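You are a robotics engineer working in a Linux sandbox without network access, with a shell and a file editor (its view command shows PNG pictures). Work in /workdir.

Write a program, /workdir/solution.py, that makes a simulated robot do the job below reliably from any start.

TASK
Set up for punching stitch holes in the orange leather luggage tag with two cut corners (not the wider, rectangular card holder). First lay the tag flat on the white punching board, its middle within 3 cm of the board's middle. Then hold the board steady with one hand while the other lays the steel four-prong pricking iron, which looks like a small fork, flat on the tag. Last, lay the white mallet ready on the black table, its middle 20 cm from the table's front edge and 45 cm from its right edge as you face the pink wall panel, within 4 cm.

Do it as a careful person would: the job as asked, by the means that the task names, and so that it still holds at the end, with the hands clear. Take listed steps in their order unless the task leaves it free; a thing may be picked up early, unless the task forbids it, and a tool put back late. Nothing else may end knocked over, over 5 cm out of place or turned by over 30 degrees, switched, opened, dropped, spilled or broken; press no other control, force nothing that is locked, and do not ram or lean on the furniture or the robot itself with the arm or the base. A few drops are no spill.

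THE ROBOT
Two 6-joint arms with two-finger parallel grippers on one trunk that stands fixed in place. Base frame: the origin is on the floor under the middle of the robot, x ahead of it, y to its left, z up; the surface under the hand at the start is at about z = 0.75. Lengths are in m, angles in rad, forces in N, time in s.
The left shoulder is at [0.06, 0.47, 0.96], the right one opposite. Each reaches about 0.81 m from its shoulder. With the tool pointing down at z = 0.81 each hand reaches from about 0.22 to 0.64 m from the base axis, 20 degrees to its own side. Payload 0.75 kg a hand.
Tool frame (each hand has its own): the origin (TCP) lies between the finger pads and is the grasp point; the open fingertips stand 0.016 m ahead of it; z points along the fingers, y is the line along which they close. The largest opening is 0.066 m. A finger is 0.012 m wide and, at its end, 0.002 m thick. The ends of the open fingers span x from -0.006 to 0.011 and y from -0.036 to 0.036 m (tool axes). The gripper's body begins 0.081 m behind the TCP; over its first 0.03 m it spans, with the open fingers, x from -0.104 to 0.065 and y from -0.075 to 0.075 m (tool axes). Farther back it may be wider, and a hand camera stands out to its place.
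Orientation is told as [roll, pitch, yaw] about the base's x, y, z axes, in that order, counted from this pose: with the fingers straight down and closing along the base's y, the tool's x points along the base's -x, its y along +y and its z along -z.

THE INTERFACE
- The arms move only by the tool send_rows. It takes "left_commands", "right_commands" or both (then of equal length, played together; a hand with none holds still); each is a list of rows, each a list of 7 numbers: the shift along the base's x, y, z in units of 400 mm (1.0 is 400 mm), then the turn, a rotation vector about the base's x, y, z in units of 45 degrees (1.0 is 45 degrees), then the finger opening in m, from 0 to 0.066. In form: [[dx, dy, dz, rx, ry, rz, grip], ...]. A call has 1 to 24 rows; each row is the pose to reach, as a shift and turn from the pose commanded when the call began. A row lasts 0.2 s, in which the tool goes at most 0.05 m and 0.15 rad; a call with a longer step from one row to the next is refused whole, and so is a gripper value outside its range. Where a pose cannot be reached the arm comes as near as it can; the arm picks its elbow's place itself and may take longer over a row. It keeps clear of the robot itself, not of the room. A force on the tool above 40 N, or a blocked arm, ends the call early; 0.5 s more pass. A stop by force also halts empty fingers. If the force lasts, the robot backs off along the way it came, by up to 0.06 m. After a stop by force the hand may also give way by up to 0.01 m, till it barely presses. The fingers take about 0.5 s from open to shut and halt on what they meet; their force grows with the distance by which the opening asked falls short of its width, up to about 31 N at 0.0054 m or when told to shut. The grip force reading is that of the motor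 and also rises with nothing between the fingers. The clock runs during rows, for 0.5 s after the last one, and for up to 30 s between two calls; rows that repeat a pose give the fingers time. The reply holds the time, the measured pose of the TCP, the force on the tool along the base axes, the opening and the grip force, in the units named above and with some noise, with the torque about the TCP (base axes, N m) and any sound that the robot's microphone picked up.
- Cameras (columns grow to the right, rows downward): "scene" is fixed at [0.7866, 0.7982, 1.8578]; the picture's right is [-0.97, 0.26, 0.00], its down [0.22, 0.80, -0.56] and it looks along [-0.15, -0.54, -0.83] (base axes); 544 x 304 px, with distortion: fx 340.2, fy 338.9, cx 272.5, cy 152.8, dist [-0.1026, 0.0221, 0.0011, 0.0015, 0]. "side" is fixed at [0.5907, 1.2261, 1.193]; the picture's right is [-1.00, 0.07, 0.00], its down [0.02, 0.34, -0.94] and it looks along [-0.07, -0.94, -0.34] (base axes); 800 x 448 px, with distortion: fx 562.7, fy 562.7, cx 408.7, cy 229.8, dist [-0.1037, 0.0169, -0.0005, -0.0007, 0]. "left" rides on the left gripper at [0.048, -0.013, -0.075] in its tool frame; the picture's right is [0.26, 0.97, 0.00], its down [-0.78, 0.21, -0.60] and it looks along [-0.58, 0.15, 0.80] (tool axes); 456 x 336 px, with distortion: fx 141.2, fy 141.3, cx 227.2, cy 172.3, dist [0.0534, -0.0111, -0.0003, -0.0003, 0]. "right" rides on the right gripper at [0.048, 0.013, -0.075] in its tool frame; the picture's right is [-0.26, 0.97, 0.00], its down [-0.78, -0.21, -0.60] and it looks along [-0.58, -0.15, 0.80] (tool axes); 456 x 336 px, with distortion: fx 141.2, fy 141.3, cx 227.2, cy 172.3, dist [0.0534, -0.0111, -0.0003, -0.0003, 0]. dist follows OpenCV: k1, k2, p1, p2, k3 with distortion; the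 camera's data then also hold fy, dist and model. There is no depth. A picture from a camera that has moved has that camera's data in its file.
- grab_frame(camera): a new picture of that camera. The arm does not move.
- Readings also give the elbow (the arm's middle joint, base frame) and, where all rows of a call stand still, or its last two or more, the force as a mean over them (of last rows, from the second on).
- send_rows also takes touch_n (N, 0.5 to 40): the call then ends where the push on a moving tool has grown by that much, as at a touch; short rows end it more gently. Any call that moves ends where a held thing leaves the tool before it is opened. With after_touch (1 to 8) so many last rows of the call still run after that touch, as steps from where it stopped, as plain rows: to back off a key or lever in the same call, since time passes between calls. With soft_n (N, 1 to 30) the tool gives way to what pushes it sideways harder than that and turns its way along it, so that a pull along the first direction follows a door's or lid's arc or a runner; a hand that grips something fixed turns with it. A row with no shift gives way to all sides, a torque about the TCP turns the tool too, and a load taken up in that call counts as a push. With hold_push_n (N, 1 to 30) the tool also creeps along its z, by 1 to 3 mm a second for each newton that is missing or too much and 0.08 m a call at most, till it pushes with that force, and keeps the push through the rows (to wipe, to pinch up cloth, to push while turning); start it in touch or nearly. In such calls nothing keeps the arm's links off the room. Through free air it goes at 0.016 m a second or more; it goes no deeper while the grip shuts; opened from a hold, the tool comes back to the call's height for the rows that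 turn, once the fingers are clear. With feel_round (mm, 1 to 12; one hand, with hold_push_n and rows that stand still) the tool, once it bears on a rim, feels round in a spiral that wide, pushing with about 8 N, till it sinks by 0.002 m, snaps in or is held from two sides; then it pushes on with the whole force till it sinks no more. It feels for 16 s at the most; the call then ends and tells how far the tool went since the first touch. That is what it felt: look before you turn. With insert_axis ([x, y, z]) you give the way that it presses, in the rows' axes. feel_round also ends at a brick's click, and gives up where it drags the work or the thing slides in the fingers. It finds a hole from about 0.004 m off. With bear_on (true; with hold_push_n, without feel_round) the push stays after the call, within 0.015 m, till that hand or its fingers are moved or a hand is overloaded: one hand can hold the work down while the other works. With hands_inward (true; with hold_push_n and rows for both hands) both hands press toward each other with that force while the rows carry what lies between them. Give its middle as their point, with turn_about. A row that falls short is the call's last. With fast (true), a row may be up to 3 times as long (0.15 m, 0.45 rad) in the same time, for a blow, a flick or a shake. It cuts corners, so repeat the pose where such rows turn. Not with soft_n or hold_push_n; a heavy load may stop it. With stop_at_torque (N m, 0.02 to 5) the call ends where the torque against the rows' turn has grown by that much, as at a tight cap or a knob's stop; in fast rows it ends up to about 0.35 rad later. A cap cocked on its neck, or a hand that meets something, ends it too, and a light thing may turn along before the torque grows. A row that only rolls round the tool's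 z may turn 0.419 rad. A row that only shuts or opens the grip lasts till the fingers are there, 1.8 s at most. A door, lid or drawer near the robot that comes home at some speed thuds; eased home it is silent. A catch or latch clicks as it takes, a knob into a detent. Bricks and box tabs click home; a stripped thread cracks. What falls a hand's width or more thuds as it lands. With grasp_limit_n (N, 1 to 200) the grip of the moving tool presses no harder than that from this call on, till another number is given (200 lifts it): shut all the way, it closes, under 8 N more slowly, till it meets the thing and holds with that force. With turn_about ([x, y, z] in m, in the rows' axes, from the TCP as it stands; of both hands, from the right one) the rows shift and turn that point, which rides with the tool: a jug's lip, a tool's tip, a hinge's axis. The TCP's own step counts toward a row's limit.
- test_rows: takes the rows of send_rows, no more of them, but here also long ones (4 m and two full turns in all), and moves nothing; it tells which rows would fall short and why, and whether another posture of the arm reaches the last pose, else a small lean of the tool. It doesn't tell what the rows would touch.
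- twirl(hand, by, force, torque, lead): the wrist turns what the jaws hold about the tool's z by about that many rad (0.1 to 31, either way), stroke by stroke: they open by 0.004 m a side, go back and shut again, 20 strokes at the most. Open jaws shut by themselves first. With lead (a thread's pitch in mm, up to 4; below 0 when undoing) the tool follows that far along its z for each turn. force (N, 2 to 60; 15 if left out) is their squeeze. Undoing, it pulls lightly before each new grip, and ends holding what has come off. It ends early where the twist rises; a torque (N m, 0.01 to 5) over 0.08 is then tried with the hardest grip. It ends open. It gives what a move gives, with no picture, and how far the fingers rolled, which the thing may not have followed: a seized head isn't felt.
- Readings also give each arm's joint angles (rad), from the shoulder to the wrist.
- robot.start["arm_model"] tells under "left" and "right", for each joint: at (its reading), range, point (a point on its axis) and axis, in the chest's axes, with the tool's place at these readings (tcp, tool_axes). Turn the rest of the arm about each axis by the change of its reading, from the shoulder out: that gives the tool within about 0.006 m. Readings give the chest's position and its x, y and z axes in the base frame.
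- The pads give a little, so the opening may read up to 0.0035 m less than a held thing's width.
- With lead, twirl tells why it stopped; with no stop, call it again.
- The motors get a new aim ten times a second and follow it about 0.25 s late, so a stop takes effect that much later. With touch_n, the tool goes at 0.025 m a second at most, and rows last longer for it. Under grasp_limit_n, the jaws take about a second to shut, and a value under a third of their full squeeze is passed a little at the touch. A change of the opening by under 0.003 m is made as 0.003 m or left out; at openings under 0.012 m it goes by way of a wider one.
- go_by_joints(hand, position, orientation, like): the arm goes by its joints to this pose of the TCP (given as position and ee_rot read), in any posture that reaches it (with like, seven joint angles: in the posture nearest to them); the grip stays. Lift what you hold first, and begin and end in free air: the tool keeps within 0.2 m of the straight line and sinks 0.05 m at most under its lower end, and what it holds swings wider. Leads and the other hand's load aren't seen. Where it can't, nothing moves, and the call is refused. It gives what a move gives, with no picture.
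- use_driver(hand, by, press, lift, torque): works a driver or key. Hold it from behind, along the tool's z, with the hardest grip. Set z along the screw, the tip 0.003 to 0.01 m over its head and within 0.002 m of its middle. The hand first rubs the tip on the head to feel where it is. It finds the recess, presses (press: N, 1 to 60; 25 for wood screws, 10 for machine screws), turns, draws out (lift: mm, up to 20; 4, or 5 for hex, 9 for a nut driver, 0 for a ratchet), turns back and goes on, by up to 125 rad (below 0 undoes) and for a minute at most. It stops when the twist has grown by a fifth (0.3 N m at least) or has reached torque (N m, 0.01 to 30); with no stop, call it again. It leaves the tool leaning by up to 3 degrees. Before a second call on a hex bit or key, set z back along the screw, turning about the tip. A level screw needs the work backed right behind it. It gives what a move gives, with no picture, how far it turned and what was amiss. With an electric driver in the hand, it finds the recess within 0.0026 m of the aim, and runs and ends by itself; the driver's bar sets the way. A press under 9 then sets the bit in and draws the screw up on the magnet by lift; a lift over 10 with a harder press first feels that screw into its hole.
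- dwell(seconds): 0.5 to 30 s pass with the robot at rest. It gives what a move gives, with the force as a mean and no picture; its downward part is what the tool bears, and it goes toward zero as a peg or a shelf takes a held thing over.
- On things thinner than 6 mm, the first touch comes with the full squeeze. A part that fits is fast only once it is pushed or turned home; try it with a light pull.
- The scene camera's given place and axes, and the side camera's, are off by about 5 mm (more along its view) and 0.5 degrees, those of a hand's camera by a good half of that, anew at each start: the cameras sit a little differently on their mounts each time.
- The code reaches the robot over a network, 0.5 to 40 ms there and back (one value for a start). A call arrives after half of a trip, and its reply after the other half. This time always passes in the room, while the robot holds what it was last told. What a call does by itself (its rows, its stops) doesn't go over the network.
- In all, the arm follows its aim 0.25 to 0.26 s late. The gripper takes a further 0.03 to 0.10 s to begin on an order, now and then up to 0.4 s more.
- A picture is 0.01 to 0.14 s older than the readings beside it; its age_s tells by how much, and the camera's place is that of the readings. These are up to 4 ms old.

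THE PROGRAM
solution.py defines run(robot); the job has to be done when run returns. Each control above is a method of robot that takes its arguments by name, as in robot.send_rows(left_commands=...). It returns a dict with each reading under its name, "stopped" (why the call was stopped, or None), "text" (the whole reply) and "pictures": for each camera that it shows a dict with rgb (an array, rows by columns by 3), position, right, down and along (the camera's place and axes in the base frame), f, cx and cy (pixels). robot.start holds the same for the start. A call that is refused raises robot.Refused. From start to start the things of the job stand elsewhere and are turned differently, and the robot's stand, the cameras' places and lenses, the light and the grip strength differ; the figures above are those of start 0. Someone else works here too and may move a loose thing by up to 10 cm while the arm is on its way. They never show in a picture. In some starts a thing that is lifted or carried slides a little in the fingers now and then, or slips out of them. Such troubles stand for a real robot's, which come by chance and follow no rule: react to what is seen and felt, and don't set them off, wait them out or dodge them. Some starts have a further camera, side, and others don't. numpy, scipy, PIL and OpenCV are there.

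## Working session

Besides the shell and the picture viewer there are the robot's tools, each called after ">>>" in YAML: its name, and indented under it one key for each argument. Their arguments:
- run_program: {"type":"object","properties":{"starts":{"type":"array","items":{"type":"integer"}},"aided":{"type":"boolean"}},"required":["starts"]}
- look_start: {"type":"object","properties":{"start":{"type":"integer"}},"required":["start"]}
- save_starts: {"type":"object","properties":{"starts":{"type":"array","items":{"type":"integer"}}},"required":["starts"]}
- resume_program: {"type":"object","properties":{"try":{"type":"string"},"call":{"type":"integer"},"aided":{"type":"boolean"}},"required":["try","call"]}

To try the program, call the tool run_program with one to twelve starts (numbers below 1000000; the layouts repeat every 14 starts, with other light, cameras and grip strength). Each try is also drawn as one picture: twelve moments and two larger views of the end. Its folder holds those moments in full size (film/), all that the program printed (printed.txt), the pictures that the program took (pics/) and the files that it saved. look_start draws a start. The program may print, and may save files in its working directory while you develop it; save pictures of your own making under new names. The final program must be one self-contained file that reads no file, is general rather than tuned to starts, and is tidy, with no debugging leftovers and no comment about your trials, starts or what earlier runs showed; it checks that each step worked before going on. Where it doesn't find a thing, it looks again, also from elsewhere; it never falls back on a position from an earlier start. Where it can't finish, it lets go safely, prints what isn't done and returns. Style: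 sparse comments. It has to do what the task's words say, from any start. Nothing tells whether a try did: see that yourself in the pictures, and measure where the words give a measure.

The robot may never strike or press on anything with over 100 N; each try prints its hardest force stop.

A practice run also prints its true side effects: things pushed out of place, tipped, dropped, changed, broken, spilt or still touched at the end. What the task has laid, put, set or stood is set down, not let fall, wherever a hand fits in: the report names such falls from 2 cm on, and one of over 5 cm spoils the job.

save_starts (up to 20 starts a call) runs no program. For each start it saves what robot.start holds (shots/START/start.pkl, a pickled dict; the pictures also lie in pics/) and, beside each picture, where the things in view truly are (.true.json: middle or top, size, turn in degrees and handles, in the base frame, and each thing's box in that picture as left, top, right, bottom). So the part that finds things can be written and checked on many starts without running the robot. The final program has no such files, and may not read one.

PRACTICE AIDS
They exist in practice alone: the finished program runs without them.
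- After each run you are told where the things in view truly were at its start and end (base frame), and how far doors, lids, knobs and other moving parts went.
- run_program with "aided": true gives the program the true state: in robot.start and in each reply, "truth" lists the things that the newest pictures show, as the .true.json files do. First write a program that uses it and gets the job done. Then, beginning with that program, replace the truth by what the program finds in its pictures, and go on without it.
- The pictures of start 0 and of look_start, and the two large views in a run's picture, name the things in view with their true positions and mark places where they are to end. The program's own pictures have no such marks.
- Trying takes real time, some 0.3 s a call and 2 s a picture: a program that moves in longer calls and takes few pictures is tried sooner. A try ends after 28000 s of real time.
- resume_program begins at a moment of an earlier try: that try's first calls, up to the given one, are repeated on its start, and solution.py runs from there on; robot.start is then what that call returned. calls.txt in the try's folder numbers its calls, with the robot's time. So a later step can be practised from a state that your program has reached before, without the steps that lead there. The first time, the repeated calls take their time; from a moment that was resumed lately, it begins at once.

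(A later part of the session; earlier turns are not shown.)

```bash
cd /workdir && sed -n 480,1020p solution.py
```

```text
    if radius < 0.2 and scene.ground(shape, centre, radius) > TABLE_Z:
        floor = (scene.ground(shape, centre) + TABLE_Z + BOARD.top / 2) / 2
    for guess in candidates(scene, view, shape, floor, centre, radius, least):
        tried = []
        for margin in (0, 0.006, -0.006, 0.012, -0.012):
            place = guess.copy()
            for _ in range(2):
                plane = scene.rest(shape, place, margin)
                place[:2] = guess[:2] + (view.position - [*guess[:2], 0])[:2] * (plane[0] - floor) / (view.position[2] - floor)
            if any(norm((plane - other) * [1, 0.03, 0.03]) < 0.001 for other in tried):
                continue
            tried.append(plane)
            sighting = Sighting(scene, view, shape, place, plane)
            if sighting.refine() and sighting.visible >= least:
                sighting.score -= 4 * abs(margin)
                yield sighting


def find_table(views, board):
    """The table's place, from the edges that the views show together, or None."""
    cell = 0.005
    centre = board[:2] + [0.2, 0.0]
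    grid = ground_grid(centre, 1.1, cell)
    points = at_height(grid, TABLE_Z)
    field, weights = 0.0, 1e-9
    for view in views:
        image, seen = view.sample(TABLE.channel, points)
        sight = points - view.position
        edges = edge_field(image, 1.0)
        # Far edges are blurred; only their crests count.
        slopes = np.abs(np.gradient(cv2.GaussianBlur(image, (0, 0), 1.0)))
        crest = np.where(slopes[0] > slopes[1], slopes[0] >= cv2.dilate(slopes[0], np.ones((7, 1), np.uint8)),
                         slopes[1] >= cv2.dilate(slopes[1], np.ones((1, 7), np.uint8)))
        edges[..., 0] = 3 * gaussian_filter(edges[..., 0] * crest, 1.2)
        precision = np.minimum(-sight[..., 2] / norm(sight) ** 2, 1.5)
        weight = precision ** 2 * (cv2.erode(seen.astype(np.uint8), np.ones((7, 7), np.uint8)) > 0)
        # An edge that faces the camera is the foot of the table's side, not its top.
        weight *= (edges[..., 0] * (sight[..., :2] @ [1, -1j])).real > -0.3 * norm(sight[..., :2])
        field, weights = field + edges * weight[..., None], weights + weight
    field, seen = field / weights[..., None], weights > 0.04
    cells = np.flatnonzero((np.abs(grid - centre) < 0.24).all(-1))
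    yaws = np.radians(np.arange(-8, 8.1, 1))
    scores = match_outline(field, seen, TABLE, cell, cells, yaws, 1.0)
    k, i = np.unravel_index(scores.argmax(), scores.shape)
    place = np.r_[grid.reshape(-1, 2)[cells[i]], yaws[k]]
    rows, columns = (np.rint((to_world(place, TABLE.points) - grid[0, 0]) / cell).astype(int)).T
    agree = seen[rows, columns] & ((field[rows, columns, 0] * (turn(TABLE.normals, place[2]) @ [1, -1j])).real > 0.25)
    return place if (agree @ np.abs(TABLE.normals)).min() >= 12 else None


def adjust(sightings, board):
    """Fit the board's place and the errors of cameras and arms to sightings of it; gives each one's misfit."""
    blocks = {id(board): (board, np.full(3, np.inf))}
    for s in sightings:
        blocks[id(s.view.camera.error)] = (s.view.camera.error, s.view.camera.sigma)
        blocks[id(s.view.play)] = (s.view.play, View.PLAY)
    ends = np.cumsum([len(value) for value, _ in blocks.values()])
    slots = {key: np.arange(end - len(blocks[key][0]), end) for key, end in zip(blocks, ends)}
    stiffness = np.concatenate([sigma for _, sigma in blocks.values()]) ** -2.0
    for _ in range(4):
        normal = np.diag(stiffness + 100.0)
        gradient = stiffness * np.concatenate([value for value, _ in blocks.values()])
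        misfits = []
        for s in sightings:
            half_turns = np.round((s.place[2] - board[2]) / np.pi)
            r, by_place, by_camera = s.residuals(board + [0, 0, np.pi * half_turns])
            jac = np.c_[by_place, by_camera, by_camera[:, :6]]
            misfits.append(np.median(np.abs(r)))
            # Neighbouring edge points share their errors, so they count less than singly.
            w = 0.3 / (1 + (r / max(2.0, 2 * misfits[-1])) ** 2)
            index = np.r_[slots[id(board)], slots[id(s.view.camera.error)], slots[id(s.view.play)]]
            normal[np.ix_(index, index)] += jac.T * w @ jac
            gradient[index] += jac.T @ (w * r)
        step = np.linalg.solve(normal, -gradient)
        for key, (value, _) in blocks.items():
            value += step[slots[key]]
        for s in sightings:
            s.view.update()
    return np.array(misfits)


# ---------------------------------------------------------------- moving

class Arm:
    """One arm. Poses are true ones; the readings are corrected by the camera's joint offsets."""

    # Spheres (x, y, z, radius) in tool axes; a finger's y counts from its pad.
    FINGER = np.array([(0, 0.000, 0.011, 0.005), (0, 0.004, -0.006, 0.011), (0, 0.011, -0.026, 0.019),
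                       (0, 0.017, -0.047, 0.025), (0, 0.019, -0.075, 0.026)])
    BODY = np.array([(0, 0.044, -0.085, 0.025), (0, -0.044, -0.085, 0.025), (0.05, 0.012, -0.081, 0.017),
                     (0.05, -0.012, -0.081, 0.017), (-0.012, 0, -0.125, 0.045), (-0.085, 0, -0.118, 0.035),
                     (0, 0, -0.165, 0.042), (0, 0, -0.2, 0.04)])
    LOW = np.array([-1.6, -0.6, 0.50, -1.7, 0.3, -2.9])
    HIGH = np.array([1.6, 1.33, 2.65, 1.7, 2.1, 2.9])
    SLACK = np.array([0, 0.04, 0, 0, 0, 0])     # what the shoulder loses to friction when it reverses

    def __init__(self, robot, name):
        start = robot.start
        self.robot, self.name = robot, name
        self.side = 1 if name == "left" else -1
        self.chain = Chain(start["arm_model"][name], np.array(start["chest position"]))
        self.take(start)
        self.camera = Camera(name, start["pictures"][name], self.chain, self.reading[:3], tool_axes(self.reading))
        self.opening = OPEN
        self.home = self.chain.joints_at(np.array([0.34, 0.41 * self.side, 0.99, 0, 0, 0]))
        self.other = None

    def take(self, reply):
        self.reading = np.r_[reply[self.name + "_position"], reply[self.name + "_ee_rot"]]
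        self.gap = reply[self.name + "_finger_gap"]
        self.stopped = reply["stopped"]

    @property
    def joints(self):
        return self.chain.joints_at(self.reading) + self.camera.error[:6]

    @property
    def pose(self):
        return self.chain.pose(self.joints)

    def spheres(self, q, opening):
        """Centres and radii of spheres that cover the fingers, the hand and the forearm."""
        position, axes, _, points = self.chain.forward(q)
        finger = self.FINGER + [0, opening / 2, 0, 0]
        hand = np.vstack([finger, finger * [1, -1, 1, 1], self.BODY])
        centres = position[..., None, :] + hand[:, :3] @ np.swapaxes(axes, -1, -2)
        share = np.array([0.15, 0.3, 0.5, 0.75])[:, None]
        forearm = points[3][..., None, :] * (1 - share) + points[2][..., None, :] * share
        return np.concatenate([centres, forearm], -2), np.r_[hand[:, 3], [0.038] * 4]

    def silhouette(self):
        """Spheres that cover the whole arm as it stands."""
        centres, radii = self.spheres(self.joints, self.gap)
        shoulder, elbow, wrist = self.chain.forward(self.joints)[3][1:4]
        links = np.vstack([np.linspace(shoulder, elbow, 10), np.linspace(elbow, wrist, 10)])
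        return np.vstack([centres, links]), np.r_[radii + 0.005, [0.04] * len(links)]

    def apart(self, q, others):
        """For each posture, the least distance from the other arm in any of its given postures."""
        centres, radii = self.spheres(q, OPEN)
        theirs, their_radii = self.other.spheres(np.atleast_2d(others), OPEN)
        gaps = cdist(centres.reshape(-1, 3), theirs.reshape(-1, 3)) - np.tile(their_radii, len(theirs))
        return (gaps.min(1).reshape(centres.shape[:-1]) - radii).min(-1)

    def strain(self, q):
        """A cost that grows toward the joints' limits."""
        margin = np.minimum(q - self.LOW, self.HIGH - q)
        cost = (np.maximum(1 - margin / [0.2, 0.1, 0.55, 0.3, 0.3, 0.35], 0) ** 3) @ [1, 1, 4, 1, 1, 1]
        return np.where(margin.min(-1) > 0, cost, np.inf)

    def send(self, q_path, opening=None, **options):
        """Play a path of joint values. Rows count from where the hand is, so its lag carries over."""
        if opening is not None:
            self.opening = opening
        poses = self.chain.pose(np.asarray(q_path) - self.camera.error[:6])
        origin = self.reading
        for first in range(0, len(poses), 24):
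            part = poses[first:first + 24]
            turns = Rotation.from_matrix(tool_axes(part) @ tool_axes(origin).T).as_rotvec()
            rows = np.c_[(part[:, :3] - origin[:3]) / 0.4, turns / (np.pi / 4), [self.opening] * len(part)]
            self.take(self.robot.send_rows(**{self.name + "_commands": rows.tolist()}, **options))
            if self.stopped:
                return False
            origin = part[-1]
        return True

    def play(self, q_path, step=0.035, **options):
        """Follow a finely drawn path, easing in and out, at up to step metres a row."""
        q_path = np.vstack([self.joints, q_path])
        position, axes = self.chain.forward(q_path)[:2]
        turns = Rotation.from_matrix(axes[1:] @ np.swapaxes(axes[:-1], 1, 2)).magnitude()
        rows = np.r_[0, np.cumsum(np.maximum(norm(np.diff(position, axis=0)) / step,
                                             turns / min(0.13, 6 * step)) + 1e-9)]
        pace = np.ones(int(np.ceil(rows[-1])))
        if len(pace) > 2:
            pace = np.r_[1 / 3, 2 / 3, pace[2:], 2 / 3, 1 / 3]
        marks = np.cumsum(pace) / pace.sum() * rows[-1]
        return self.send(np.stack([np.interp(marks, rows, joint) for joint in q_path.T], -1), **options)

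    def line(self, target):
        start = self.pose
        change = np.r_[target[:5] - start[:5], wrap(target[5] - start[5])]
        return self.chain.joints_at(start + np.linspace(0, 1, 12)[:, None] * change)

    def slide(self, target, step=0.02, **options):
        return self.play(self.line(target), step, **options)

    def set_opening(self, opening, **options):
        return self.send([self.joints] * 3, opening, **options)

    def lower(self, target):
        """Go down to a pose; friction makes the hand fall short, so the rest is sent again."""
        for _ in range(3):
            if self.pose[2] < target[2] + 0.004:
                break
            self.slide(target, 0.015)

    def touch_down(self, target):
        """Go down until the hand stalls, then take the load off. Tells how far above the target it stands."""
        for height in (0.02, 0.009):
            self.lower(raised(target, height))
        way, lost = self.pose[2] - target[2] + 0.0005, 0.0
        for _ in range(8):
            before = self.pose[2]
            self.slide(raised(self.pose, -way), 0.004)
            lost = max(lost + way - (before - self.pose[2]), 0)
            if self.stopped or lost > 0.002:
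                break
            way = 0.002
        if not self.stopped:
            self.slide(raised(self.pose, lost - 0.0005), 0.004)
        return self.pose[2] - target[2]

    def rise(self, target):
        """Leave a surface, taking up the shoulder's slack first so that the fingers do not drag."""
        return self.play(self.line(target) - self.SLACK, 0.012)


def raised(pose, height):
    return pose + np.multiply.outer(height, [0, 0, 1, 0, 0, 0])


def hovering(pose, height):
    """Above a pose, and drawn back from it if the hand leans forward, so that its camera sees the spot."""
    pose = raised(pose, height)
    pose[..., :2] += heading(pose[..., 5]) * height * np.minimum(pose[..., 4:5], 0)
    return pose


def grip_poses(place, floor, grip):
    """Poses that pinch a thing with the fingertips on the floor. A grip is offset, half turn and lean."""
    offset, flip, lean = np.moveaxis(grip, -1, 0)
    yaw = place[..., 2] + flip
    corner = 0.006 * np.clip(lean / 0.25, -1, 1)
    ahead = corner * np.cos(lean) - TIP * np.sin(lean)
    xy = place[..., :2] + offset[..., None] * heading(place[..., 2]) - ahead[..., None] * heading(yaw)
    z = floor + TIP * np.cos(lean) + corner * np.sin(lean)
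    return np.stack(np.broadcast_arrays(xy[..., 0], xy[..., 1], z, 0.0, lean, yaw), -1)


# ---------------------------------------------------------------- planning

Move = namedtuple("Move", "arm grip goal final")
Push = namedtuple("Push", "arm pose shift opening")


class Scene:
    """Where the things lie, and which ways to move them keep clear of everything."""

    def __init__(self, arms):
        self.arms = arms
        self.place, self.plane = {}, {}
        self.table = None
        self.doubt = 0.0        # grows with each miss, so that the next plan differs
        self.random = np.random.default_rng(0)

    def top(self, shape):
        return self.plane[shape][0] + shape.top

    def bases(self, shape):
        """The flat things that a thing may lie on."""
        return [base for base in {BOARD: [], TAG: [BOARD]}.get(shape, [BOARD, TAG]) if base in self.place]

    def ground(self, shape, points, margin=0.0):
        height = np.full(points.shape[:-1], TABLE_Z)
        for base in self.bases(shape):
            height = np.maximum(height, self.top(base) * (base.distance(self.place[base], points) < margin))
        return height

    def rest(self, shape, place, margin=0.0):
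        """The plane in which a thing comes to rest; it leans where only a part lies on the board."""
        balance = shape.offsets[0] * heading(place[2]) if len(shape.offsets) else np.zeros(2)
        points = np.vstack([balance, turn(shape.points, place[2])])
        ground = self.ground(shape, points + place[:2], margin)
        if ground.max() == ground[0]:
            return np.r_[ground[0], 0, 0]
        rows = np.c_[np.ones(len(points)), points]
        return linprog(rows[0], -rows, -ground, bounds=[(None, None), (-0.6, 0.6), (-0.6, 0.6)]).x

    def underside(self, shape, points):
        return self.plane[shape][0] + (points - self.place[shape][:2]) @ self.plane[shape][1:]

    def clearance(self, arm, q, opening, held=None):
        """The least distance from the shelf, the table and the things; the fingers may touch flat ones."""
        centres, radii = arm.spheres(q, opening)
        body = 2 * len(arm.FINGER)
        gaps = [box_distance(centres - (SHELF_LOW + SHELF_HIGH) / 2, (SHELF_HIGH - SHELF_LOW) / 2) - radii - 0.006,
                (centres[..., 2] - radii - TABLE_Z - 0.012)[..., body:]]
        for shape, place in self.place.items():
            local = at_height(to_local(place, centres[..., :2]), centres[..., 2] - self.plane[shape][0])
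            for x, *half in shape.boxes[1:] if shape is held else shape.boxes:
                gap = box_distance(local - [x, 0, 0], [*half, shape.top]) - radii
                gaps.append(gap[..., body:] - 0.006 if shape in (BOARD, TAG) else gap)
        return np.concatenate(gaps, -1).min(-1)

    def pose_costs(self, arm, poses, opening, held=None):
< truncated lines 297-298 >
        cost = arm.strain(q)
        ok = cost < np.inf
        gap = self.clearance(arm, q[ok], opening, held)
        above = arm.chain.joints_at(hovering(poses[ok], HOVER))
        gap = np.minimum(gap, self.clearance(arm, above, OPEN))
        cost[ok] += np.where(gap > 0, 2 * np.maximum(1 - gap / 0.012, 0) ** 2, np.inf) + 0.2 * arm.strain(above)
        return cost

    def grips(self, shape):
        grips = combinations(shape.offsets, [0, np.pi], np.linspace(-0.75, 0.75, 11))
        cost = 0.4 * ((grips[:, 0] - shape.offsets[0]) / 0.012) ** 2 + 1.5 * grips[:, 2] ** 2 + 4 * grips[:, 2] ** 6
        return grips, cost + self.doubt * self.random.random(len(grips))

    def pick_poses(self, shape, grips):
        """The poses for grips where the thing lies, and how far above its underside the fingertips stop."""
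        across = np.r_[np.linspace(-0.5, 0.5, 9) * (shape.opening + 0.004), np.array([-0.5, 0.5]) * shape.width.mean()]
        sweep = to_world(self.place[shape], np.stack(np.broadcast_arrays(grips[:, :1], across), -1))
        floor = self.ground(shape, sweep, 0.005).max(-1)
        return grip_poses(self.place[shape], floor, grips), floor - self.underside(shape, sweep[:, -2:]).min(-1)

    def pick_costs(self, arm, shape, grips):
        poses, shortfall = self.pick_poses(shape, grips)
        cost = self.pose_costs(arm, poses, shape.opening, shape) + 2 * (np.maximum(shortfall, 0) / shape.rim) ** 2
        return np.where(shortfall < shape.rim, cost, np.inf)

    def put_costs(self, arm, shape, grips, goals):
        """Costs by goal and grip. A goal is a place, its floor and its own cost."""
        poses = grip_poses(goals[:, None, :3], goals[:, None, 3], grips)
        return self.pose_costs(arm, poses, shape.opening, shape) + goals[:, None, 4]

    def on_table(self, shape, places, cost):
        """Goals for those of the places where a thing lies free on the table."""
        outline = to_world(places, shape.points)
        gaps = [-TABLE.distance(self.table, outline), outline[..., 0] - SHELF_HIGH[0] - 0.01]
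        gaps += [other.distance(place, outline) for other, place in self.place.items() if other is not shape]
        gap = np.min(gaps, (0, 2))
        cost = cost + 2 * np.maximum(1 - gap / 0.03, 0) ** 2
        return np.c_[places, np.full(len(places), TABLE_Z), cost][gap > 0.01]

    def mallet_spot(self):
        return to_world(self.table, [[0.20, 0.45] - TABLE.half_size])[0]

    def iron_goals(self, tag, floor):
        shift, flip, skew = combinations([0, -0.01, 0.01], [0, np.pi], np.linspace(-0.4, 0.4, 5)).T
        xy = tag[:2] + shift[:, None] * heading(tag[2])
        return np.c_[xy, tag[2] + flip + skew, np.full(len(xy), floor), (shift / 0.012) ** 2 + (skew / 0.35) ** 2]

    def goals(self, shape):
        if shape is IRON:
            return self.iron_goals(self.place[TAG], self.top(TAG))
        steps = combinations([0, -1, 1], [0, -1, 1], np.arange(24) * np.pi / 12)
        cost = 0.6 * norm(steps[:, :2]) ** 2
        if shape is MALLET:
            return self.on_table(MALLET, steps * [0.01, 0.01, 1] + [*self.mallet_spot(), 0], cost)
        places = steps * [0.008, 0.008, 1] + self.place[BOARD]
        cost += 0.3 * np.sin(steps[:, 2]) ** 2
        if IRON in self.place:
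            # The tag's turn decides how the hand must stand that brings the iron.
            grips, grip_cost = self.grips(IRON)
            later = np.array([np.c_[places + [0, 0, flip], np.tile([self.top(BOARD) + TAG.top, 0], (len(places), 1))]
                              for flip in (0, np.pi)])
            totals = [grip_cost + self.pick_costs(arm, IRON, grips) + self.put_costs(arm, IRON, grips, goals)
                      for arm in self.arms for goals in later]
            cost += np.minimum(np.min(totals, (0, 2)), 5)
        return np.c_[places, np.full(len(places), self.top(BOARD)), cost]

    def carry_path(self, shape, move):
        """Poses that carry a thing low over the table, round the tag where they can, or None."""
        start, arm = self.place[shape], move.arm
        share = np.linspace(0, 1, 25)[:, None]
        swing = wrap(move.goal[2] - start[2])
        floor = self.pick_poses(shape, move.grip[None])[0][0, 2] - grip_poses(start, 0, move.grip)[2]
        droop = max(floor - self.underside(shape, to_world(start, shape.corners)).min(), 0)
        best, least = None, np.inf
        for yaw, bow in combinations([swing, swing - 2 * np.pi * np.sign(swing)], [0, -0.05, 0.05, -0.1, 0.1]):
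            places = start + share * [*(move.goal[:2] - start[:2]), yaw] + np.sin(np.pi * share) * [bow, 0, 0]
            places[:, 0] += np.maximum(SHELF_HIGH[0] + 0.015 - to_world(places, shape.corners)[..., 0].min(1), 0)
            outline = to_world(places, shape.points)
            over = {other: other.distance(place, outline).min(1) < 0.02
                    for other, place in self.place.items() if other is not shape}
            height = max([move.goal[3]] + [self.top(other) for other in over if over[other].any()]) + droop
            poses = grip_poses(places, max(height, floor) + LIFT, move.grip)
            q = arm.chain.joints_at(poses)
            if np.abs(np.diff(q, axis=0)).max() > 1 or self.clearance(arm, q, shape.opening, shape).min() < 0:
                continue
            cost = arm.strain(q).max() + 3 * abs(bow) + 0.1 * abs(yaw)
            cost += 3 * over[TAG].mean() if shape is MALLET else 0
            if cost < least:
                best, least = poses, cost
        return best

    def best_move(self, shape, options, goals, final):
        """The cheapest move with a clear path. Options hold an arm, its grips, and costs by goal and grip."""
        costs = np.array([cost for _, _, cost in options])
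        costs[np.argsort(np.argsort(costs, 1), 1) > 2] = np.inf
        least, best = np.inf, None
        for index in np.argsort(costs, axis=None)[:60]:
            k, goal, grip = np.unravel_index(index, costs.shape)
            cost, move = costs.flat[index], Move(options[k][0], options[k][1][grip], goals[goal], final)
            if cost >= least:
                break
            path = self.carry_path(shape, move)
            if path is None:
                continue
            if shape is IRON and final:
                cost += 0.3 * max(self.holding_pose(move.arm.other, path)[0] - 2, 0)
            if cost < least:
                least, best = cost, move
        return least, best

    def leg_costs(self, arm, shape, grips, goals):
        """As put_costs, with a little for the turn on the way."""
        roll = [arm.chain.joints_at(grip_poses(place, TABLE_Z, grips))[..., 5]
                for place in (self.place[shape], goals[:, None, :3])]
        return self.put_costs(arm, shape, grips, goals) + 0.06 * (roll[1] - roll[0]) ** 2

    def plan(self, shape, aside=False):
        """A move to the thing's goal, or to a spot on the table where a hand can take it anew, or a push."""
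        grips, grip_cost = self.grips(shape)
        picks = [grip_cost + self.pick_costs(arm, shape, grips) for arm in self.arms]
        cost, move, finish = np.inf, None, [0.0, 0.0]
        if not aside:
            goals = self.goals(shape)
            if not len(goals):
                raise Trouble("the %s's place is not free" % shape.name)
            goals[:, 4] -= goals[:, 4].min()
            options = [(arm, grips, pick + self.leg_costs(arm, shape, grips, goals))
                       for arm, pick in zip(self.arms, picks)]
            cost, move = self.best_move(shape, options, goals, True)
            finish = [self.put_costs(arm, shape, grips, goals).min(0) for arm in self.arms]
        if cost > np.min(picks) + RELAY_COST:
            front = self.table[0] - TABLE.half_size[0]
            places = combinations(front + np.arange(0.04, 0.27, 0.025), np.arange(-0.24, 0.25, 0.025),
                                  np.arange(18) * np.pi / 9)
            spots = self.on_table(shape, places, 0.0)
            puts = [self.put_costs(arm, shape, grips, spots) for arm in self.arms]
            onward = np.min([put + grip_cost + last for put, last in zip(puts, finish)], (0, 2))
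            options = [(arm, grips, pick + put + onward[:, None]) for arm, pick, put in zip(self.arms, picks, puts)]
            relay_cost, relay = self.best_move(shape, options, spots, False)
            if relay_cost + RELAY_COST < cost:
                move = relay
        if norm(self.plane[shape][1:]) > 0.08:
            return move or self.plan_shove(shape) or self.plan_drag(shape)[1]
        hardship = np.min(picks) + self.doubt if move else np.inf
        if hardship > DRAG_COST:
            drag_cost, drag = self.plan_drag(shape)
            if drag_cost + DRAG_COST < hardship:
                return drag
        return move

    def pressing_poses(self, spots, z):
        """Poses that put the shut fingertips on the spots, by spot and attitude, and the cost of each."""
        turns = combinations(np.linspace(-0.5, 0.5, 5), np.linspace(-0.7, 0.7, 7), np.arange(12) * np.pi / 6)
        poses = np.concatenate(np.broadcast_arrays(at_height(spots, z)[:, None], turns), -1)
        axes = tool_axes(poses)
        poses[..., :3] -= TIP * axes[..., 2]
        return poses, 2 * np.arccos(-axes[..., 2, 2]) ** 2 + self.doubt * self.random.random(poses.shape[:2])

    def plan_shove(self, shape):
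        """Shut fingers behind a thing that leans on the board; by opening they shove it up onto the board."""
        place, slope = self.place[shape], self.plane[shape][1:]
        line = place[:2] - np.arange(0, 0.09, 0.001)[:, None] * slope / norm(slope)
        spot = line[np.argmax(shape.distance(place, line) > 0.008)]
        opening = min(OPEN, 2 * (BOARD.distance(self.place[BOARD], spot) - 0.012))
        grips, cost = self.grips(shape)
        poses = grip_poses(np.r_[spot, np.arctan2(slope[0], -slope[1])], TABLE_Z, grips * [0, 1, 1])
        costs = np.array([cost + self.pose_costs(arm, poses, OPEN, shape) for arm in self.arms])
        k, i = np.unravel_index(costs.argmin(), costs.shape)
        return Push(self.arms[k], poses[i], None, opening) if opening > 0.03 and costs[k, i] < np.inf else None

    def plan_drag(self, shape):
        """A way to slide a thing under the fingertips to where it is easier to pinch, and its cost."""
        start = self.place[shape]
        angle, length = combinations(np.arange(16) * np.pi / 8, [0.03, 0.05, 0.075, 0.1]).T
        goals = self.on_table(shape, start + at_height(heading(angle) * length[:, None], 0.0), 5 * length)
        ways = to_world(start + np.linspace(0, 1, 6)[:, None, None] * (goals[:, :3] - start), shape.points)
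        for other, place in self.place.items():
            if other is not shape:
                gap = other.distance(place, ways).min(-1)
                goals[(gap < np.minimum(gap[0], 0.005) - 0.001).any(0), 4] = np.inf
        grips, grip_cost = self.grips(shape)
        onward = np.min([grip_cost + self.put_costs(arm, shape, grips, goals) for arm in self.arms], (0, 2))
        across = np.unique(max(shape.width[0] / 2 - 0.009, 0) * np.linspace(-1, 1, 5))
        local = combinations(np.linspace(-0.75, 0.75, 5) * shape.half_size[0], across)
        spots = to_world(start, local)
        poses, cost = self.pressing_poses(spots, self.underside(shape, spots) + shape.rim)
        beside = np.clip(1 - BOARD.distance(self.place[BOARD], spots) / 0.02, 0, 1)
        cost += (1.5 * norm(local / shape.half_size) ** 2 + 3 * beside ** 2)[:, None] + 0.5 * np.cos(poses[..., 5] - start[2]) ** 2
        poses, cost = poses.reshape(-1, 6), cost.ravel()
        least, best = np.inf, None
        for arm in self.arms:
            pressing = cost + self.pose_costs(arm, poses, 0.0, shape)
            good = np.argsort(pressing)[:200]
            for k in np.argsort(onward)[:10]:
                shift = np.r_[goals[k, :2] - start[:2], 0, 0, 0, 0]
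                total = onward[k] + pressing[good] + self.pose_costs(arm, poses[good] + shift, 0.0, shape)
                if total.min() < least:
                    least, best = total.min(), Push(arm, poses[good[total.argmin()]], shift, 0.0)
        return least, best

    def holding_pose(self, arm, path):
        """The cost and pose of shut fingers on the board's rim, clear of the other hand on its path."""
        busy = np.vstack([path[::2], raised(path[-1], -LIFT), hovering(path[-1], HOVER)])
        busy = arm.other.chain.joints_at(busy)
        spots = to_world(self.place[BOARD], combinations([-0.078, -0.04, 0, 0.04, 0.078], [-0.054, 0, 0.054]))
        free = TAG.distance(self.place[TAG], spots)
        poses, cost = self.pressing_poses(spots, self.top(BOARD) + 0.002)
        cost += np.where(free > 0.02, np.maximum(1 - free / 0.04, 0), np.inf)[:, None]
        poses = poses.reshape(-1, 6)
        cost = cost.ravel() + self.pose_costs(arm, poses, 0.0)
        for z in (0, HOVER):
            ok = cost < np.inf
            if ok.any():
                gap = arm.apart(arm.chain.joints_at(raised(poses[ok], z)), busy)
                cost[ok] += np.where(gap > 0.01, 2.5 * np.maximum(1 - gap / 0.07, 0) ** 2, np.inf)
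        return cost.min(), poses[cost.argmin()]

    def viewpoints(self, arm, points):
        """Postures from which the hand's camera sees all the points past the fingers, the nearest first."""
        low, high = np.array([[-0.2, -0.08, 0.13, -0.4, -0.6, -np.pi], [0.15, 0.3, 0.28, 0.4, 0.3, np.pi]])
        poses = self.random.uniform(low, high, (4000, 6)) * [1, arm.side, 1, 1, 1, 1]
        poses[:, :3] += [*points.mean(0), TABLE_Z]
        axes = tool_axes(poses)
        sight = at_height(points, TABLE_Z) - (poses[:, :3] + axes @ arm.camera.mount)[:, None]
        across, down, along = np.moveaxis(sight @ (axes @ arm.camera.mount_axes), -1, 0)
        q = arm.chain.joints_at(poses)
        ok = ((np.abs(across) < 1.25 * along) & (down > -1.1 * along) & (down < -0.25 * along)).all(1)
        ok &= (arm.strain(q) < 0.9) & (self.clearance(arm, q, OPEN) > 0.04)
        ok &= arm.apart(q, arm.other.home) > 0.05
        return q[ok][np.argsort((norm(sight) ** 2 / -sight[..., 2]).max(1)[ok])]

    def way(self, arm, goal):
        """A joint path through free air, arched as far as needed."""
        share = np.linspace(0, 1, 40)[:, None]
        best, most = None, -np.inf
        for arch in (0, 0.1, 0.2, 0.35, 0.5):
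            q = arm.joints + share * (goal - arm.joints)
            q[:, 1:2] -= arch * np.sin(np.pi * share) ** 0.7
            low = arm.chain.forward(q)[0][:, 2] - TABLE_Z - 0.04
            gap = np.min([self.clearance(arm, q, OPEN), arm.apart(q, arm.other.joints) - 0.01, low], 0)
            # Near its ends a path need not be clearer than they are.
            spare = (gap - np.minimum(0.04, np.minimum(gap[0] + 0.1 * share[:, 0],
                                                       gap[-1] + 0.1 * (1 - share[:, 0])))).min()
```

```bash
cd /workdir && sed -n 1020,1440p solution.py
```

```text
                                                       gap[-1] + 0.1 * (1 - share[:, 0])))).min()
            if spare > most:
                best, most = q, spare
            if spare > -0.003:
                break
        return best


# ---------------------------------------------------------------- the job

def differs(shape, a, b, shift, angle):
    return norm(a[:2] - b[:2]) > shift or abs(wrap(a[2] - b[2], shape.period)) > angle


class Job(Scene):
    STEPS = {TAG: "the tag does not lie in the middle of the board",
             IRON: "the pricking iron has not been laid on the tag with the board held steady",
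             MALLET: "the mallet has not been laid at its place on the table"}
    MIDDLE = np.array([0.35, 0.05])     # of the space in front of the robot

    def __init__(self, robot):
        left, right = Arm(robot, "left"), Arm(robot, "right")
        left.other, right.other = right, left
        super().__init__([left, right])
        self.robot = robot
        self.fixed = [Camera(name, picture) for name, picture in robot.start["pictures"].items()
                      if name not in ("left", "right")]
        self.watching = []          # the fixed cameras that are good enough to tell when something is moved
        self.laid = []
        self.confirmed = False      # the thing does not show from close by, but was seen unmoved from elsewhere

    def view(self, camera, picture):
        view = View(camera, picture, next((arm.gap for arm in self.arms if arm.camera is camera), OPEN))
        for arm in self.arms:
            if arm.camera is not camera:
                view.hide(*arm.silhouette())
        return view

    def look(self, *cameras):
        return [self.view(camera, self.robot.grab_frame(camera=camera.name)["pictures"][camera.name])
                for camera in cameras]

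    def travel(self, arm, q):
        """Take an empty hand to a posture; tells whether it got there."""
        for _ in range(2):
            if arm.play(self.way(arm, q), opening=OPEN):
                break
        return norm(arm.pose[:3] - arm.chain.pose(q)[:3]) < 0.04

    def park(self, arm):
        if np.abs(arm.joints - arm.home).max() > 0.25:
            self.travel(arm, arm.home)

    def view_from(self, arm, q):
        self.park(arm.other)
        self.travel(arm, q)
        return self.look(arm.camera)

    def sight(self, shape, views, centre=None, radius=0.13, least=0.85):
        """The best sighting of a thing within radius of centre. A partial one counts only at its known place."""
        known = self.place.get(shape)
        centre = known[:2] if centre is None else centre

        def sightings(centre, radius, least):
            return [s for view in views for s in detect(self, view, shape, centre, radius, least) if not self.mistaken(s)]

        found = sightings(centre, radius, 0.6 if shape is BOARD else least)
        if not found and known is not None:
            found = [s for s in sightings(known[:2], 0.015, 0.45) if not differs(shape, s.place, known, 0.015, 0.2)]

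        def merit(s):
            expected = known is not None and not differs(shape, s.place, known, 0.015, 0.2)
            return (s.score + 0.1 * expected) ** 2 / np.sqrt(max(s.grain, 0.001))

        return max(found, default=None, key=merit)

    def mistaken(self, sighting):
        """Whether what looks like the iron is the mallet's handle."""
        return (sighting.shape is IRON and MALLET in self.place
                and MALLET.distance(self.place[MALLET], to_world(sighting.place, IRON.points)).mean() < 0.005)

    def note(self, sighting):
        shape, place = sighting.shape, sighting.place.copy()
        if shape in self.place:
            place[2] = self.place[shape][2] + wrap(place[2] - self.place[shape][2], shape.period)
        self.place[shape], self.plane[shape] = place, sighting.plane

    def spot(self, shape, views, centre=None, radius=0.13):
        """Note where a thing lies if the views show it."""
        sighting = self.sight(shape, views, centre, radius)
        if sighting:
            self.note(sighting)
        return sighting is not None

    def has_moved(self, shape, views, least=0.85):
        """Whether the views show a thing well away from where it was. A fixed camera is believed only once."""
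        sighting = self.sight(shape, views, least=least)
        if sighting is None or not differs(shape, sighting.place, self.place[shape], 0.017, 0.25):
            return False
        self.note(sighting)
        self.watching = [camera for camera in self.watching if camera is not sighting.view.camera]
        return True

    def search(self, shape):
        """Look for a thing with the hands' cameras: round its last place, then all over the table."""
        last = self.place[shape][:2] if shape in self.place else self.MIDDLE
        spots = combinations([0.27, 0.4, 0.53], np.linspace(-0.42, 0.48, 7))
        spots = spots[np.argsort(norm(spots - last))]
        for k, spot in enumerate([last] * 4 + list(spots) * 2):
            arm = self.arms[int(spot[1] < self.random.uniform(-0.08, 0.08))]
            ring = heading(np.arange(8) * np.pi / 4) * [0.12, 0.08][k % 2]
            postures = self.viewpoints(arm, spot + ring)[:8]
            if len(postures) and self.spot(shape, self.view_from(arm, self.random.choice(postures)), spot, 0.18):
                return
        raise Trouble("the %s is not to be found" % shape.name)

    def seen_again(self, view):
        """Whether the board, seen anew from the posture of an earlier view, lies as it did then."""
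        arm = next(arm for arm in self.arms if arm.camera is view.camera)
        then = self.sight(BOARD, [view])
        now = self.sight(BOARD, self.view_from(arm, view.q + arm.camera.error[:6]))
        return then is not None and now is not None and not differs(BOARD, then.place, now.place, 0.015, 0.1)

    def calibrate(self):
        """Look at the board from many postures to learn the arms' and cameras' errors; gives the views, or None."""
        board, views, sightings = self.place[BOARD], self.look(*self.fixed), []
        for arm in self.arms:
            postures = self.viewpoints(arm, to_world(board, BOARD.corners))
            for q in sorted(most_varied(postures, 6), key=lambda q: arm.side * q[5]):
                views += self.view_from(arm, q)
                sighting = self.sight(BOARD, views[-1:])
                if sighting:
                    sightings.append(sighting)
                    arm.camera.fits += 1
                    adjust(sightings, board)
            views += self.view_from(arm, arm.home)
        if min(arm.camera.fits for arm in self.arms) < 4 or not self.seen_again(sightings[0].view):
            return None
        views += self.look(*self.fixed)
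        for view in views:
            sighting = view.camera in self.fixed and self.sight(BOARD, [view], radius=0.04)
            if sighting and not differs(BOARD, sighting.place, board, 0.04, 0.12):
                sightings.append(sighting)
        misfits = adjust(sightings, board)
        for view in views:
            view.update()
        self.watching = [camera for camera in self.fixed if any(s.view.camera is camera for s in sightings)]
        return views if misfits.max() < 1.5 else None

    def survey(self):
        cameras, pictures = self.fixed + [arm.camera for arm in self.arms], self.robot.start["pictures"]
        self.spot(BOARD, [self.view(camera, pictures[camera.name]) for camera in cameras], self.MIDDLE, 0.35)
        for arm in self.arms:
            self.park(arm)
        for attempt in range(3):
            if attempt or BOARD not in self.place:
                self.search(BOARD)
            views = self.calibrate()
            if views:
                break
            for camera in cameras:
                camera.error[:], camera.fits = 0, 0
        else:
            raise Trouble("the board is not seen well enough")
        for corner in combinations([-0.1, 0.1], [-0.45, 0.45]):
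            self.table = find_table(views, self.place[BOARD])
            if self.table is not None:
                break
            arm = self.arms[int(corner[1] < 0)]
            for q in most_varied(self.viewpoints(arm, (self.place[BOARD][:2] + corner)[None]), 2):
                views += self.view_from(arm, q)
        else:
            raise Trouble("the table's edges are not to be found")
        for shape in (TAG, MALLET, IRON):
            if not self.spot(shape, views, self.MIDDLE, 0.5):
                self.search(shape)

    def lift_off(self, arm):
        """Raise a hand from the table or the board, then open it."""
        above = hovering(arm.pose, HOVER + 0.01)
        arm.rise(raised(arm.pose, 0.03))
        arm.slide(above, opening=OPEN)

    def let_go(self, arm):
        arm.set_opening(min(OPEN, max(arm.gap + 0.009, 0.016)))
        self.lift_off(arm)

    def find_under(self, arm, shape):
        if not self.spot(shape, self.look(arm.camera)):
            self.search(shape)

    def close_in(self, shape, arm, target):
        """Lower the open hand toward the pose that target gives; tells whether the thing still lies as planned."""
        planned, confirmed, self.confirmed = self.place[shape], self.confirmed, False
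        self.park(arm.other)
        if not self.travel(arm, arm.chain.joints_at(hovering(target(), HOVER + 0.015))):
            self.doubt += 1
            return False
        for height in (HOVER, 0.03):
            arm.lower(hovering(target(), height))
            views = self.look(arm.camera)
            found = self.spot(shape, views)
            if shape is not MALLET and norm(self.place[MALLET][:2] - self.place[shape][:2]) < 0.15:
                self.has_moved(MALLET, views)
            if not (found or confirmed) or differs(shape, planned, self.place[shape], 0.02, 0.2):
                if height < HOVER:
                    self.lift_off(arm)
                if not found:
                    self.search(shape)
                    self.confirmed = not differs(shape, planned, self.place[shape], 0.012, 0.15)
                return False
        return True

    def push(self, shape, push):
        """Shove a thing with the opening fingers, or drag it over the table under the shut ones."""
        arm, planned = push.arm, self.place[shape]

        def target():
            return np.r_[push.pose[:2] + self.place[shape][:2] - planned[:2], push.pose[2:]]

        if not self.close_in(shape, arm, target):
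            return
        arm.set_opening(0.0)
        height = arm.touch_down(target())
        if height < 0.009 and push.opening:
            arm.set_opening(push.opening)
        elif height < 0.009:
            press = dict(hold_push_n=4, insert_axis=[0, 0, -1])
            arm.send([arm.joints] * 4, **press)
            # The first stretch takes up the joints' friction, which would be taken for a touch.
            arm.slide(arm.pose + 0.009 * push.shift / norm(push.shift), 0.004, **press)
            arm.slide(arm.pose + push.shift, 0.004, touch_n=24, **press)
        self.lift_off(arm)
        self.find_under(arm, shape)
        self.doubt = 0.0 if differs(shape, planned, self.place[shape], 0.015, 0.3) else self.doubt + 1
        self.has_moved(BOARD, self.look(arm.camera))

    def pinch(self, shape, move):
        """Tells whether the fingers hold the thing."""
        arm = move.arm

        def target():
            return self.pick_poses(shape, move.grip[None])[0][0]

        if not self.close_in(shape, arm, target):
            return False
        if self.pick_costs(arm, shape, move.grip[None])[0] == np.inf or self.carry_path(shape, move) is None:
            self.doubt += 0.5
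            self.lift_off(arm)
            return False
        arm.opening = shape.opening
        height = arm.touch_down(target())
        if height < 0.009:
            arm.set_opening(0.0, grasp_limit_n=shape.squeeze)
            if arm.gap > shape.width[1]:
                arm.set_opening(0.0, grasp_limit_n=shape.squeeze + 8)
        if height < 0.009 and self.holds(arm, shape):
            return True
        self.doubt += 0.5
        self.let_go(arm)
        self.find_under(arm, shape)
        return False

    def holds(self, arm, shape):
        return shape.width[0] < arm.gap < shape.width[1]

    def hold_board(self, arm, path):
        """Press the board down with shut fingers; tells whether they bear on it, with nothing moved meanwhile."""
        cost, pose = self.holding_pose(arm, path)
        if cost == np.inf or not self.travel(arm, arm.chain.joints_at(raised(pose, HOVER))):
            self.doubt += 1
            return False
        views = self.look(arm.camera, *self.watching)
        if any([self.has_moved(BOARD, views), self.has_moved(TAG, views)]):
            return False
        arm.opening = 0.0
        height = arm.touch_down(pose)
        if not -0.009 < height < 0.007:
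            self.doubt += 1
            self.lift_off(arm)
            return False
        arm.send([arm.joints] * 5, hold_push_n=6, bear_on=True, insert_axis=[0, 0, -1])
        return True

    def carry(self, shape, move, path):
        """Lift a pinched thing, take it along the path and set it down; tells whether it came all the way."""
        arm = move.arm
        arrived = arm.rise(path[0]) and self.holds(arm, shape)
        arrived = arrived and arm.play(arm.chain.joints_at(path), 0.02) and self.holds(arm, shape)
        if (arrived and shape is IRON and move.final
                and self.has_moved(TAG, self.look(arm.camera, arm.other.camera, *self.watching), 0.45)):
            arm.play(arm.chain.joints_at(path[::-1]), 0.02)
            arrived = False
        if arrived:
            arm.touch_down(grip_poses(move.goal[:3], move.goal[3], move.grip))
        elif arm.gap > shape.width[0]:
            self.set_down(arm)
        arrived = arrived and self.holds(arm, shape)
        yaw = arm.pose[5] - move.grip[1]
        self.place[shape] = np.r_[arm.pose[:2] - grip_poses(np.r_[0, 0, yaw], 0, move.grip)[:2], yaw]
        self.let_go(arm)
        return arrived

    def set_down(self, arm):
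        """Lower what a hand holds onto whatever is below it."""
        pose = arm.pose
        floor = self.ground(MALLET, pose[:2])
        arm.touch_down(np.r_[pose[:2], floor + TIP * np.cos(pose[4]), pose[3:]])

    def transfer(self, shape, aside=False):
        """One go at moving a thing to its goal or toward it, or only aside."""
        for _ in range(3):
            move = self.plan(shape, aside)
            if move:
                break
            self.search(shape)
        else:
            raise Trouble("the %s lies where the fingers cannot take it" % shape.name)
        if isinstance(move, Push):
            self.push(shape, move)
            return
        arm = move.arm
        if not self.pinch(shape, move):
            return
        path = self.carry_path(shape, move)
        steady = shape is IRON and move.final
        if steady:
            ready = self.hold_board(arm.other, path)
        else:
            ready = not (shape is TAG and self.has_moved(BOARD, self.look(*self.watching)))
        if not ready:
            self.let_go(arm)
            self.review(arm)
            return
        arrived = self.carry(shape, move, path)
        if steady:
            self.lift_off(arm.other)
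            self.park(arm.other)
        self.find_under(arm, shape)
        if arrived and move.final:
            self.laid.append(shape)
            self.doubt = 0.0
        if steady or arrived and move.final and shape is TAG:
            self.review(arm)

    def review(self, arm):
        """Look afresh at the board and what lies on it."""
        postures = self.viewpoints(arm, to_world(self.place[BOARD], 0.8 * BOARD.corners))
        views = self.view_from(arm, postures[0]) if len(postures) else []
        for shape in [BOARD] + [shape for shape in self.laid if shape is not MALLET]:
            if not self.spot(shape, views):
                self.search(shape)

    def in_place(self, shape):
        place = self.place[shape]
        if shape is TAG:
            return norm(place[:2] - self.place[BOARD][:2]) < 0.022
        if shape is IRON:
            ends = to_local(self.place[TAG], to_world(place, [(0.03, 0), (-0.03, 0)]))
            return (np.abs(ends) < [0.052, 0.024]).all()
        return norm(place[:2] - self.mallet_spot()) < 0.027 and self.plane[MALLET][0] == TABLE_Z

    def next_thing(self):
        """The thing of the first step that is not done; the steps after it have to follow it again."""
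        for k, shape in enumerate(self.STEPS):
            if shape not in self.laid or not self.in_place(shape):
                del self.laid[k:]
                return shape
        return None

    def in_the_way(self, shape):
        """A tool of a later step that lies on the board or the tag."""
        later = {TAG: [MALLET, IRON], IRON: [MALLET], MALLET: []}[shape]
        return next((tool for tool in later if self.plane[tool][0] > TABLE_Z), None)

    def work(self):
        self.survey()
        for _ in range(40):
            shape = self.next_thing()
            if shape is None:
                self.review(self.arms[0])
                if self.has_moved(MALLET, self.look(*self.watching)):
                    self.search(MALLET)
                if self.next_thing() is None:
                    return
            elif self.in_the_way(shape):
                self.transfer(self.in_the_way(shape), aside=True)
            else:
                self.transfer(shape)
        raise Trouble("too many attempts went wrong")

    def withdraw(self):
        """Set down whatever is still held and take both hands away."""
        for arm in self.arms:
            if arm.opening == 0 and arm.gap > IRON.width[0]:
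                self.set_down(arm)
                self.let_go(arm)
            elif arm.pose[2] < TABLE_Z + HOVER:
                self.lift_off(arm)
        for arm in self.arms:
            self.park(arm)


def most_varied(postures, count):
    spread = postures * [2, 1, 1, 1.5, 1.5, 0.6]
    chosen = []
    for _ in range(min(count, len(postures))):
        chosen.append(np.argmax(cdist(spread, spread[chosen] if chosen else spread.mean(0)[None]).min(1)))
    return postures[chosen]


def run(robot):
    job = Job(robot)
    try:
        job.work()
    except Exception as trouble:
        print("Stopped:", trouble)
    job.withdraw()
    job.next_thing()
    left = [text for shape, text in job.STEPS.items() if shape not in job.laid]
    print("Not done: " + "; ".join(left) + "." if left else "The tag, the pricking iron and the mallet are laid out.")
```

```bash
cd /workdir && awk 'length>120 {print FILENAME": "FNR": "length}' solution.py; python3 -m pyflakes solution.py 2>&1 | head; python3 - <<'E'
import ast,re
src=open('/workdir/solution.py').read()
t=ast.parse(src)
names=[n.name for n in ast.walk(t) if isinstance(n,(ast.FunctionDef,ast.ClassDef))]
for n in names:
    c=len(re.findall(r'\b'+n+r'\b',src))
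    if c<2: print('unused',n)
for f in ast.walk(t):
    if isinstance(f,ast.FunctionDef):
        st={n.id for n in ast.walk(f) if isinstance(n,ast.Name) and isinstance(n.ctx,ast.Store)}|{a.arg for a in f.args.args}
        ld={n.id for n in ast.walk(f) if isinstance(n,ast.Name) and isinstance(n.ctx,ast.Load)}
        u=st-ld-{'_','self'}
        if u: print(f.name,u)
attrs={n.attr for n in ast.walk(t) if isinstance(n,ast.Attribute) and isinstance(n.ctx,ast.Store)}
ld={n.attr for n in ast.walk(t) if isinstance(n,ast.Attribute) and isinstance(n.ctx,ast.Load)}
print('attrs never read',attrs-ld)
E
grep -nE "open\(|pickle|truth|import " solution.py; rm -rf __pycache__; ls
```

```text
solution.py: 349: 127
solution.py: 488: 127
solution.py: 965: 131
solution.py: 1084: 122
python3.13: No module named pyflakes
unused run
attrs never read {'tool'}
2:from collections import namedtuple
4:import cv2
5:import numpy as np
6:from scipy.ndimage import gaussian_filter, map_coordinates
7:from scipy.optimize import linprog
8:from scipy.spatial.distance import cdist
9:from scipy.spatial.transform import Rotation
dev
old
pics
runs
shots
solution.py
start0
```

```bash
cd /workdir && cat dev/ed.py; grep -n "\.tool\b" dev/p*.py dev/rec.py; cat dev/chk.sh; ls runs
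```

```text
def sub(f,*pairs):
    f='/workdir/dev/'+f; s=open(f).read()
    for a,b in zip(pairs[::2],pairs[1::2]):
        assert s.count(a)==1,(f,a,s.count(a)); s=s.replace(a,b)
    open(f,'w').write(s)
def between(f,a,b,new):
    f='/workdir/dev/'+f; s=open(f).read(); i=s.index(a); j=s.index(b,i+1) if b else len(s)
    open(f,'w').write(s[:i]+new+s[j:])
dev/p1.py:261:        self.tool, self.tool_axes = tool, axes
#!/bin/bash
# per-run counts
for d in /workdir/runs/$1_*; do echo "$(basename $d) plans $(grep -c PLAN $d/dbg.txt) slips $(grep -c 'left the tool' $d/dbg.txt) pushes $(grep -c DRAG $d/dbg.txt) none $(grep -c NONE $d/dbg.txt) stops $(grep STOPPED $d/dbg.txt | grep -vc 'left the tool') pinches $(grep -c ' pinch ' $d/dbg.txt) lifts $(grep -c lifted $d/dbg.txt) $(ls $d/pics | grep -c side.png | sed 's/^0$/NOSIDE/;s/^[0-9]*$//')"; done
002_start0
003_start1
003_start2
003_start3
003_start5
004_start0
004_start6
005_start1
006_start0
006_start2
006_start4
006_start7
007_start10
007_start11
007_start3
007_start8
007_start9
008_start1
008_start10
008_start11
008_start3
009_start1
009_start3
009_start5
010_start10
010_start11
010_start12
010_start13
010_start2
010_start4
011_start20
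011_start21
011_start22
011_start23
011_start24
011_start25
011_start26
012_start21
013_start21
014_start21
015_start27
015_start28
015_start29
015_start30
015_start31
015_start32
015_start33
015_start35
015_start41
015_start49
016_start56
016_start59
016_start62
016_start66
017_start21
017_start41
017_start62
017_start66
017_start71
017_start75
```

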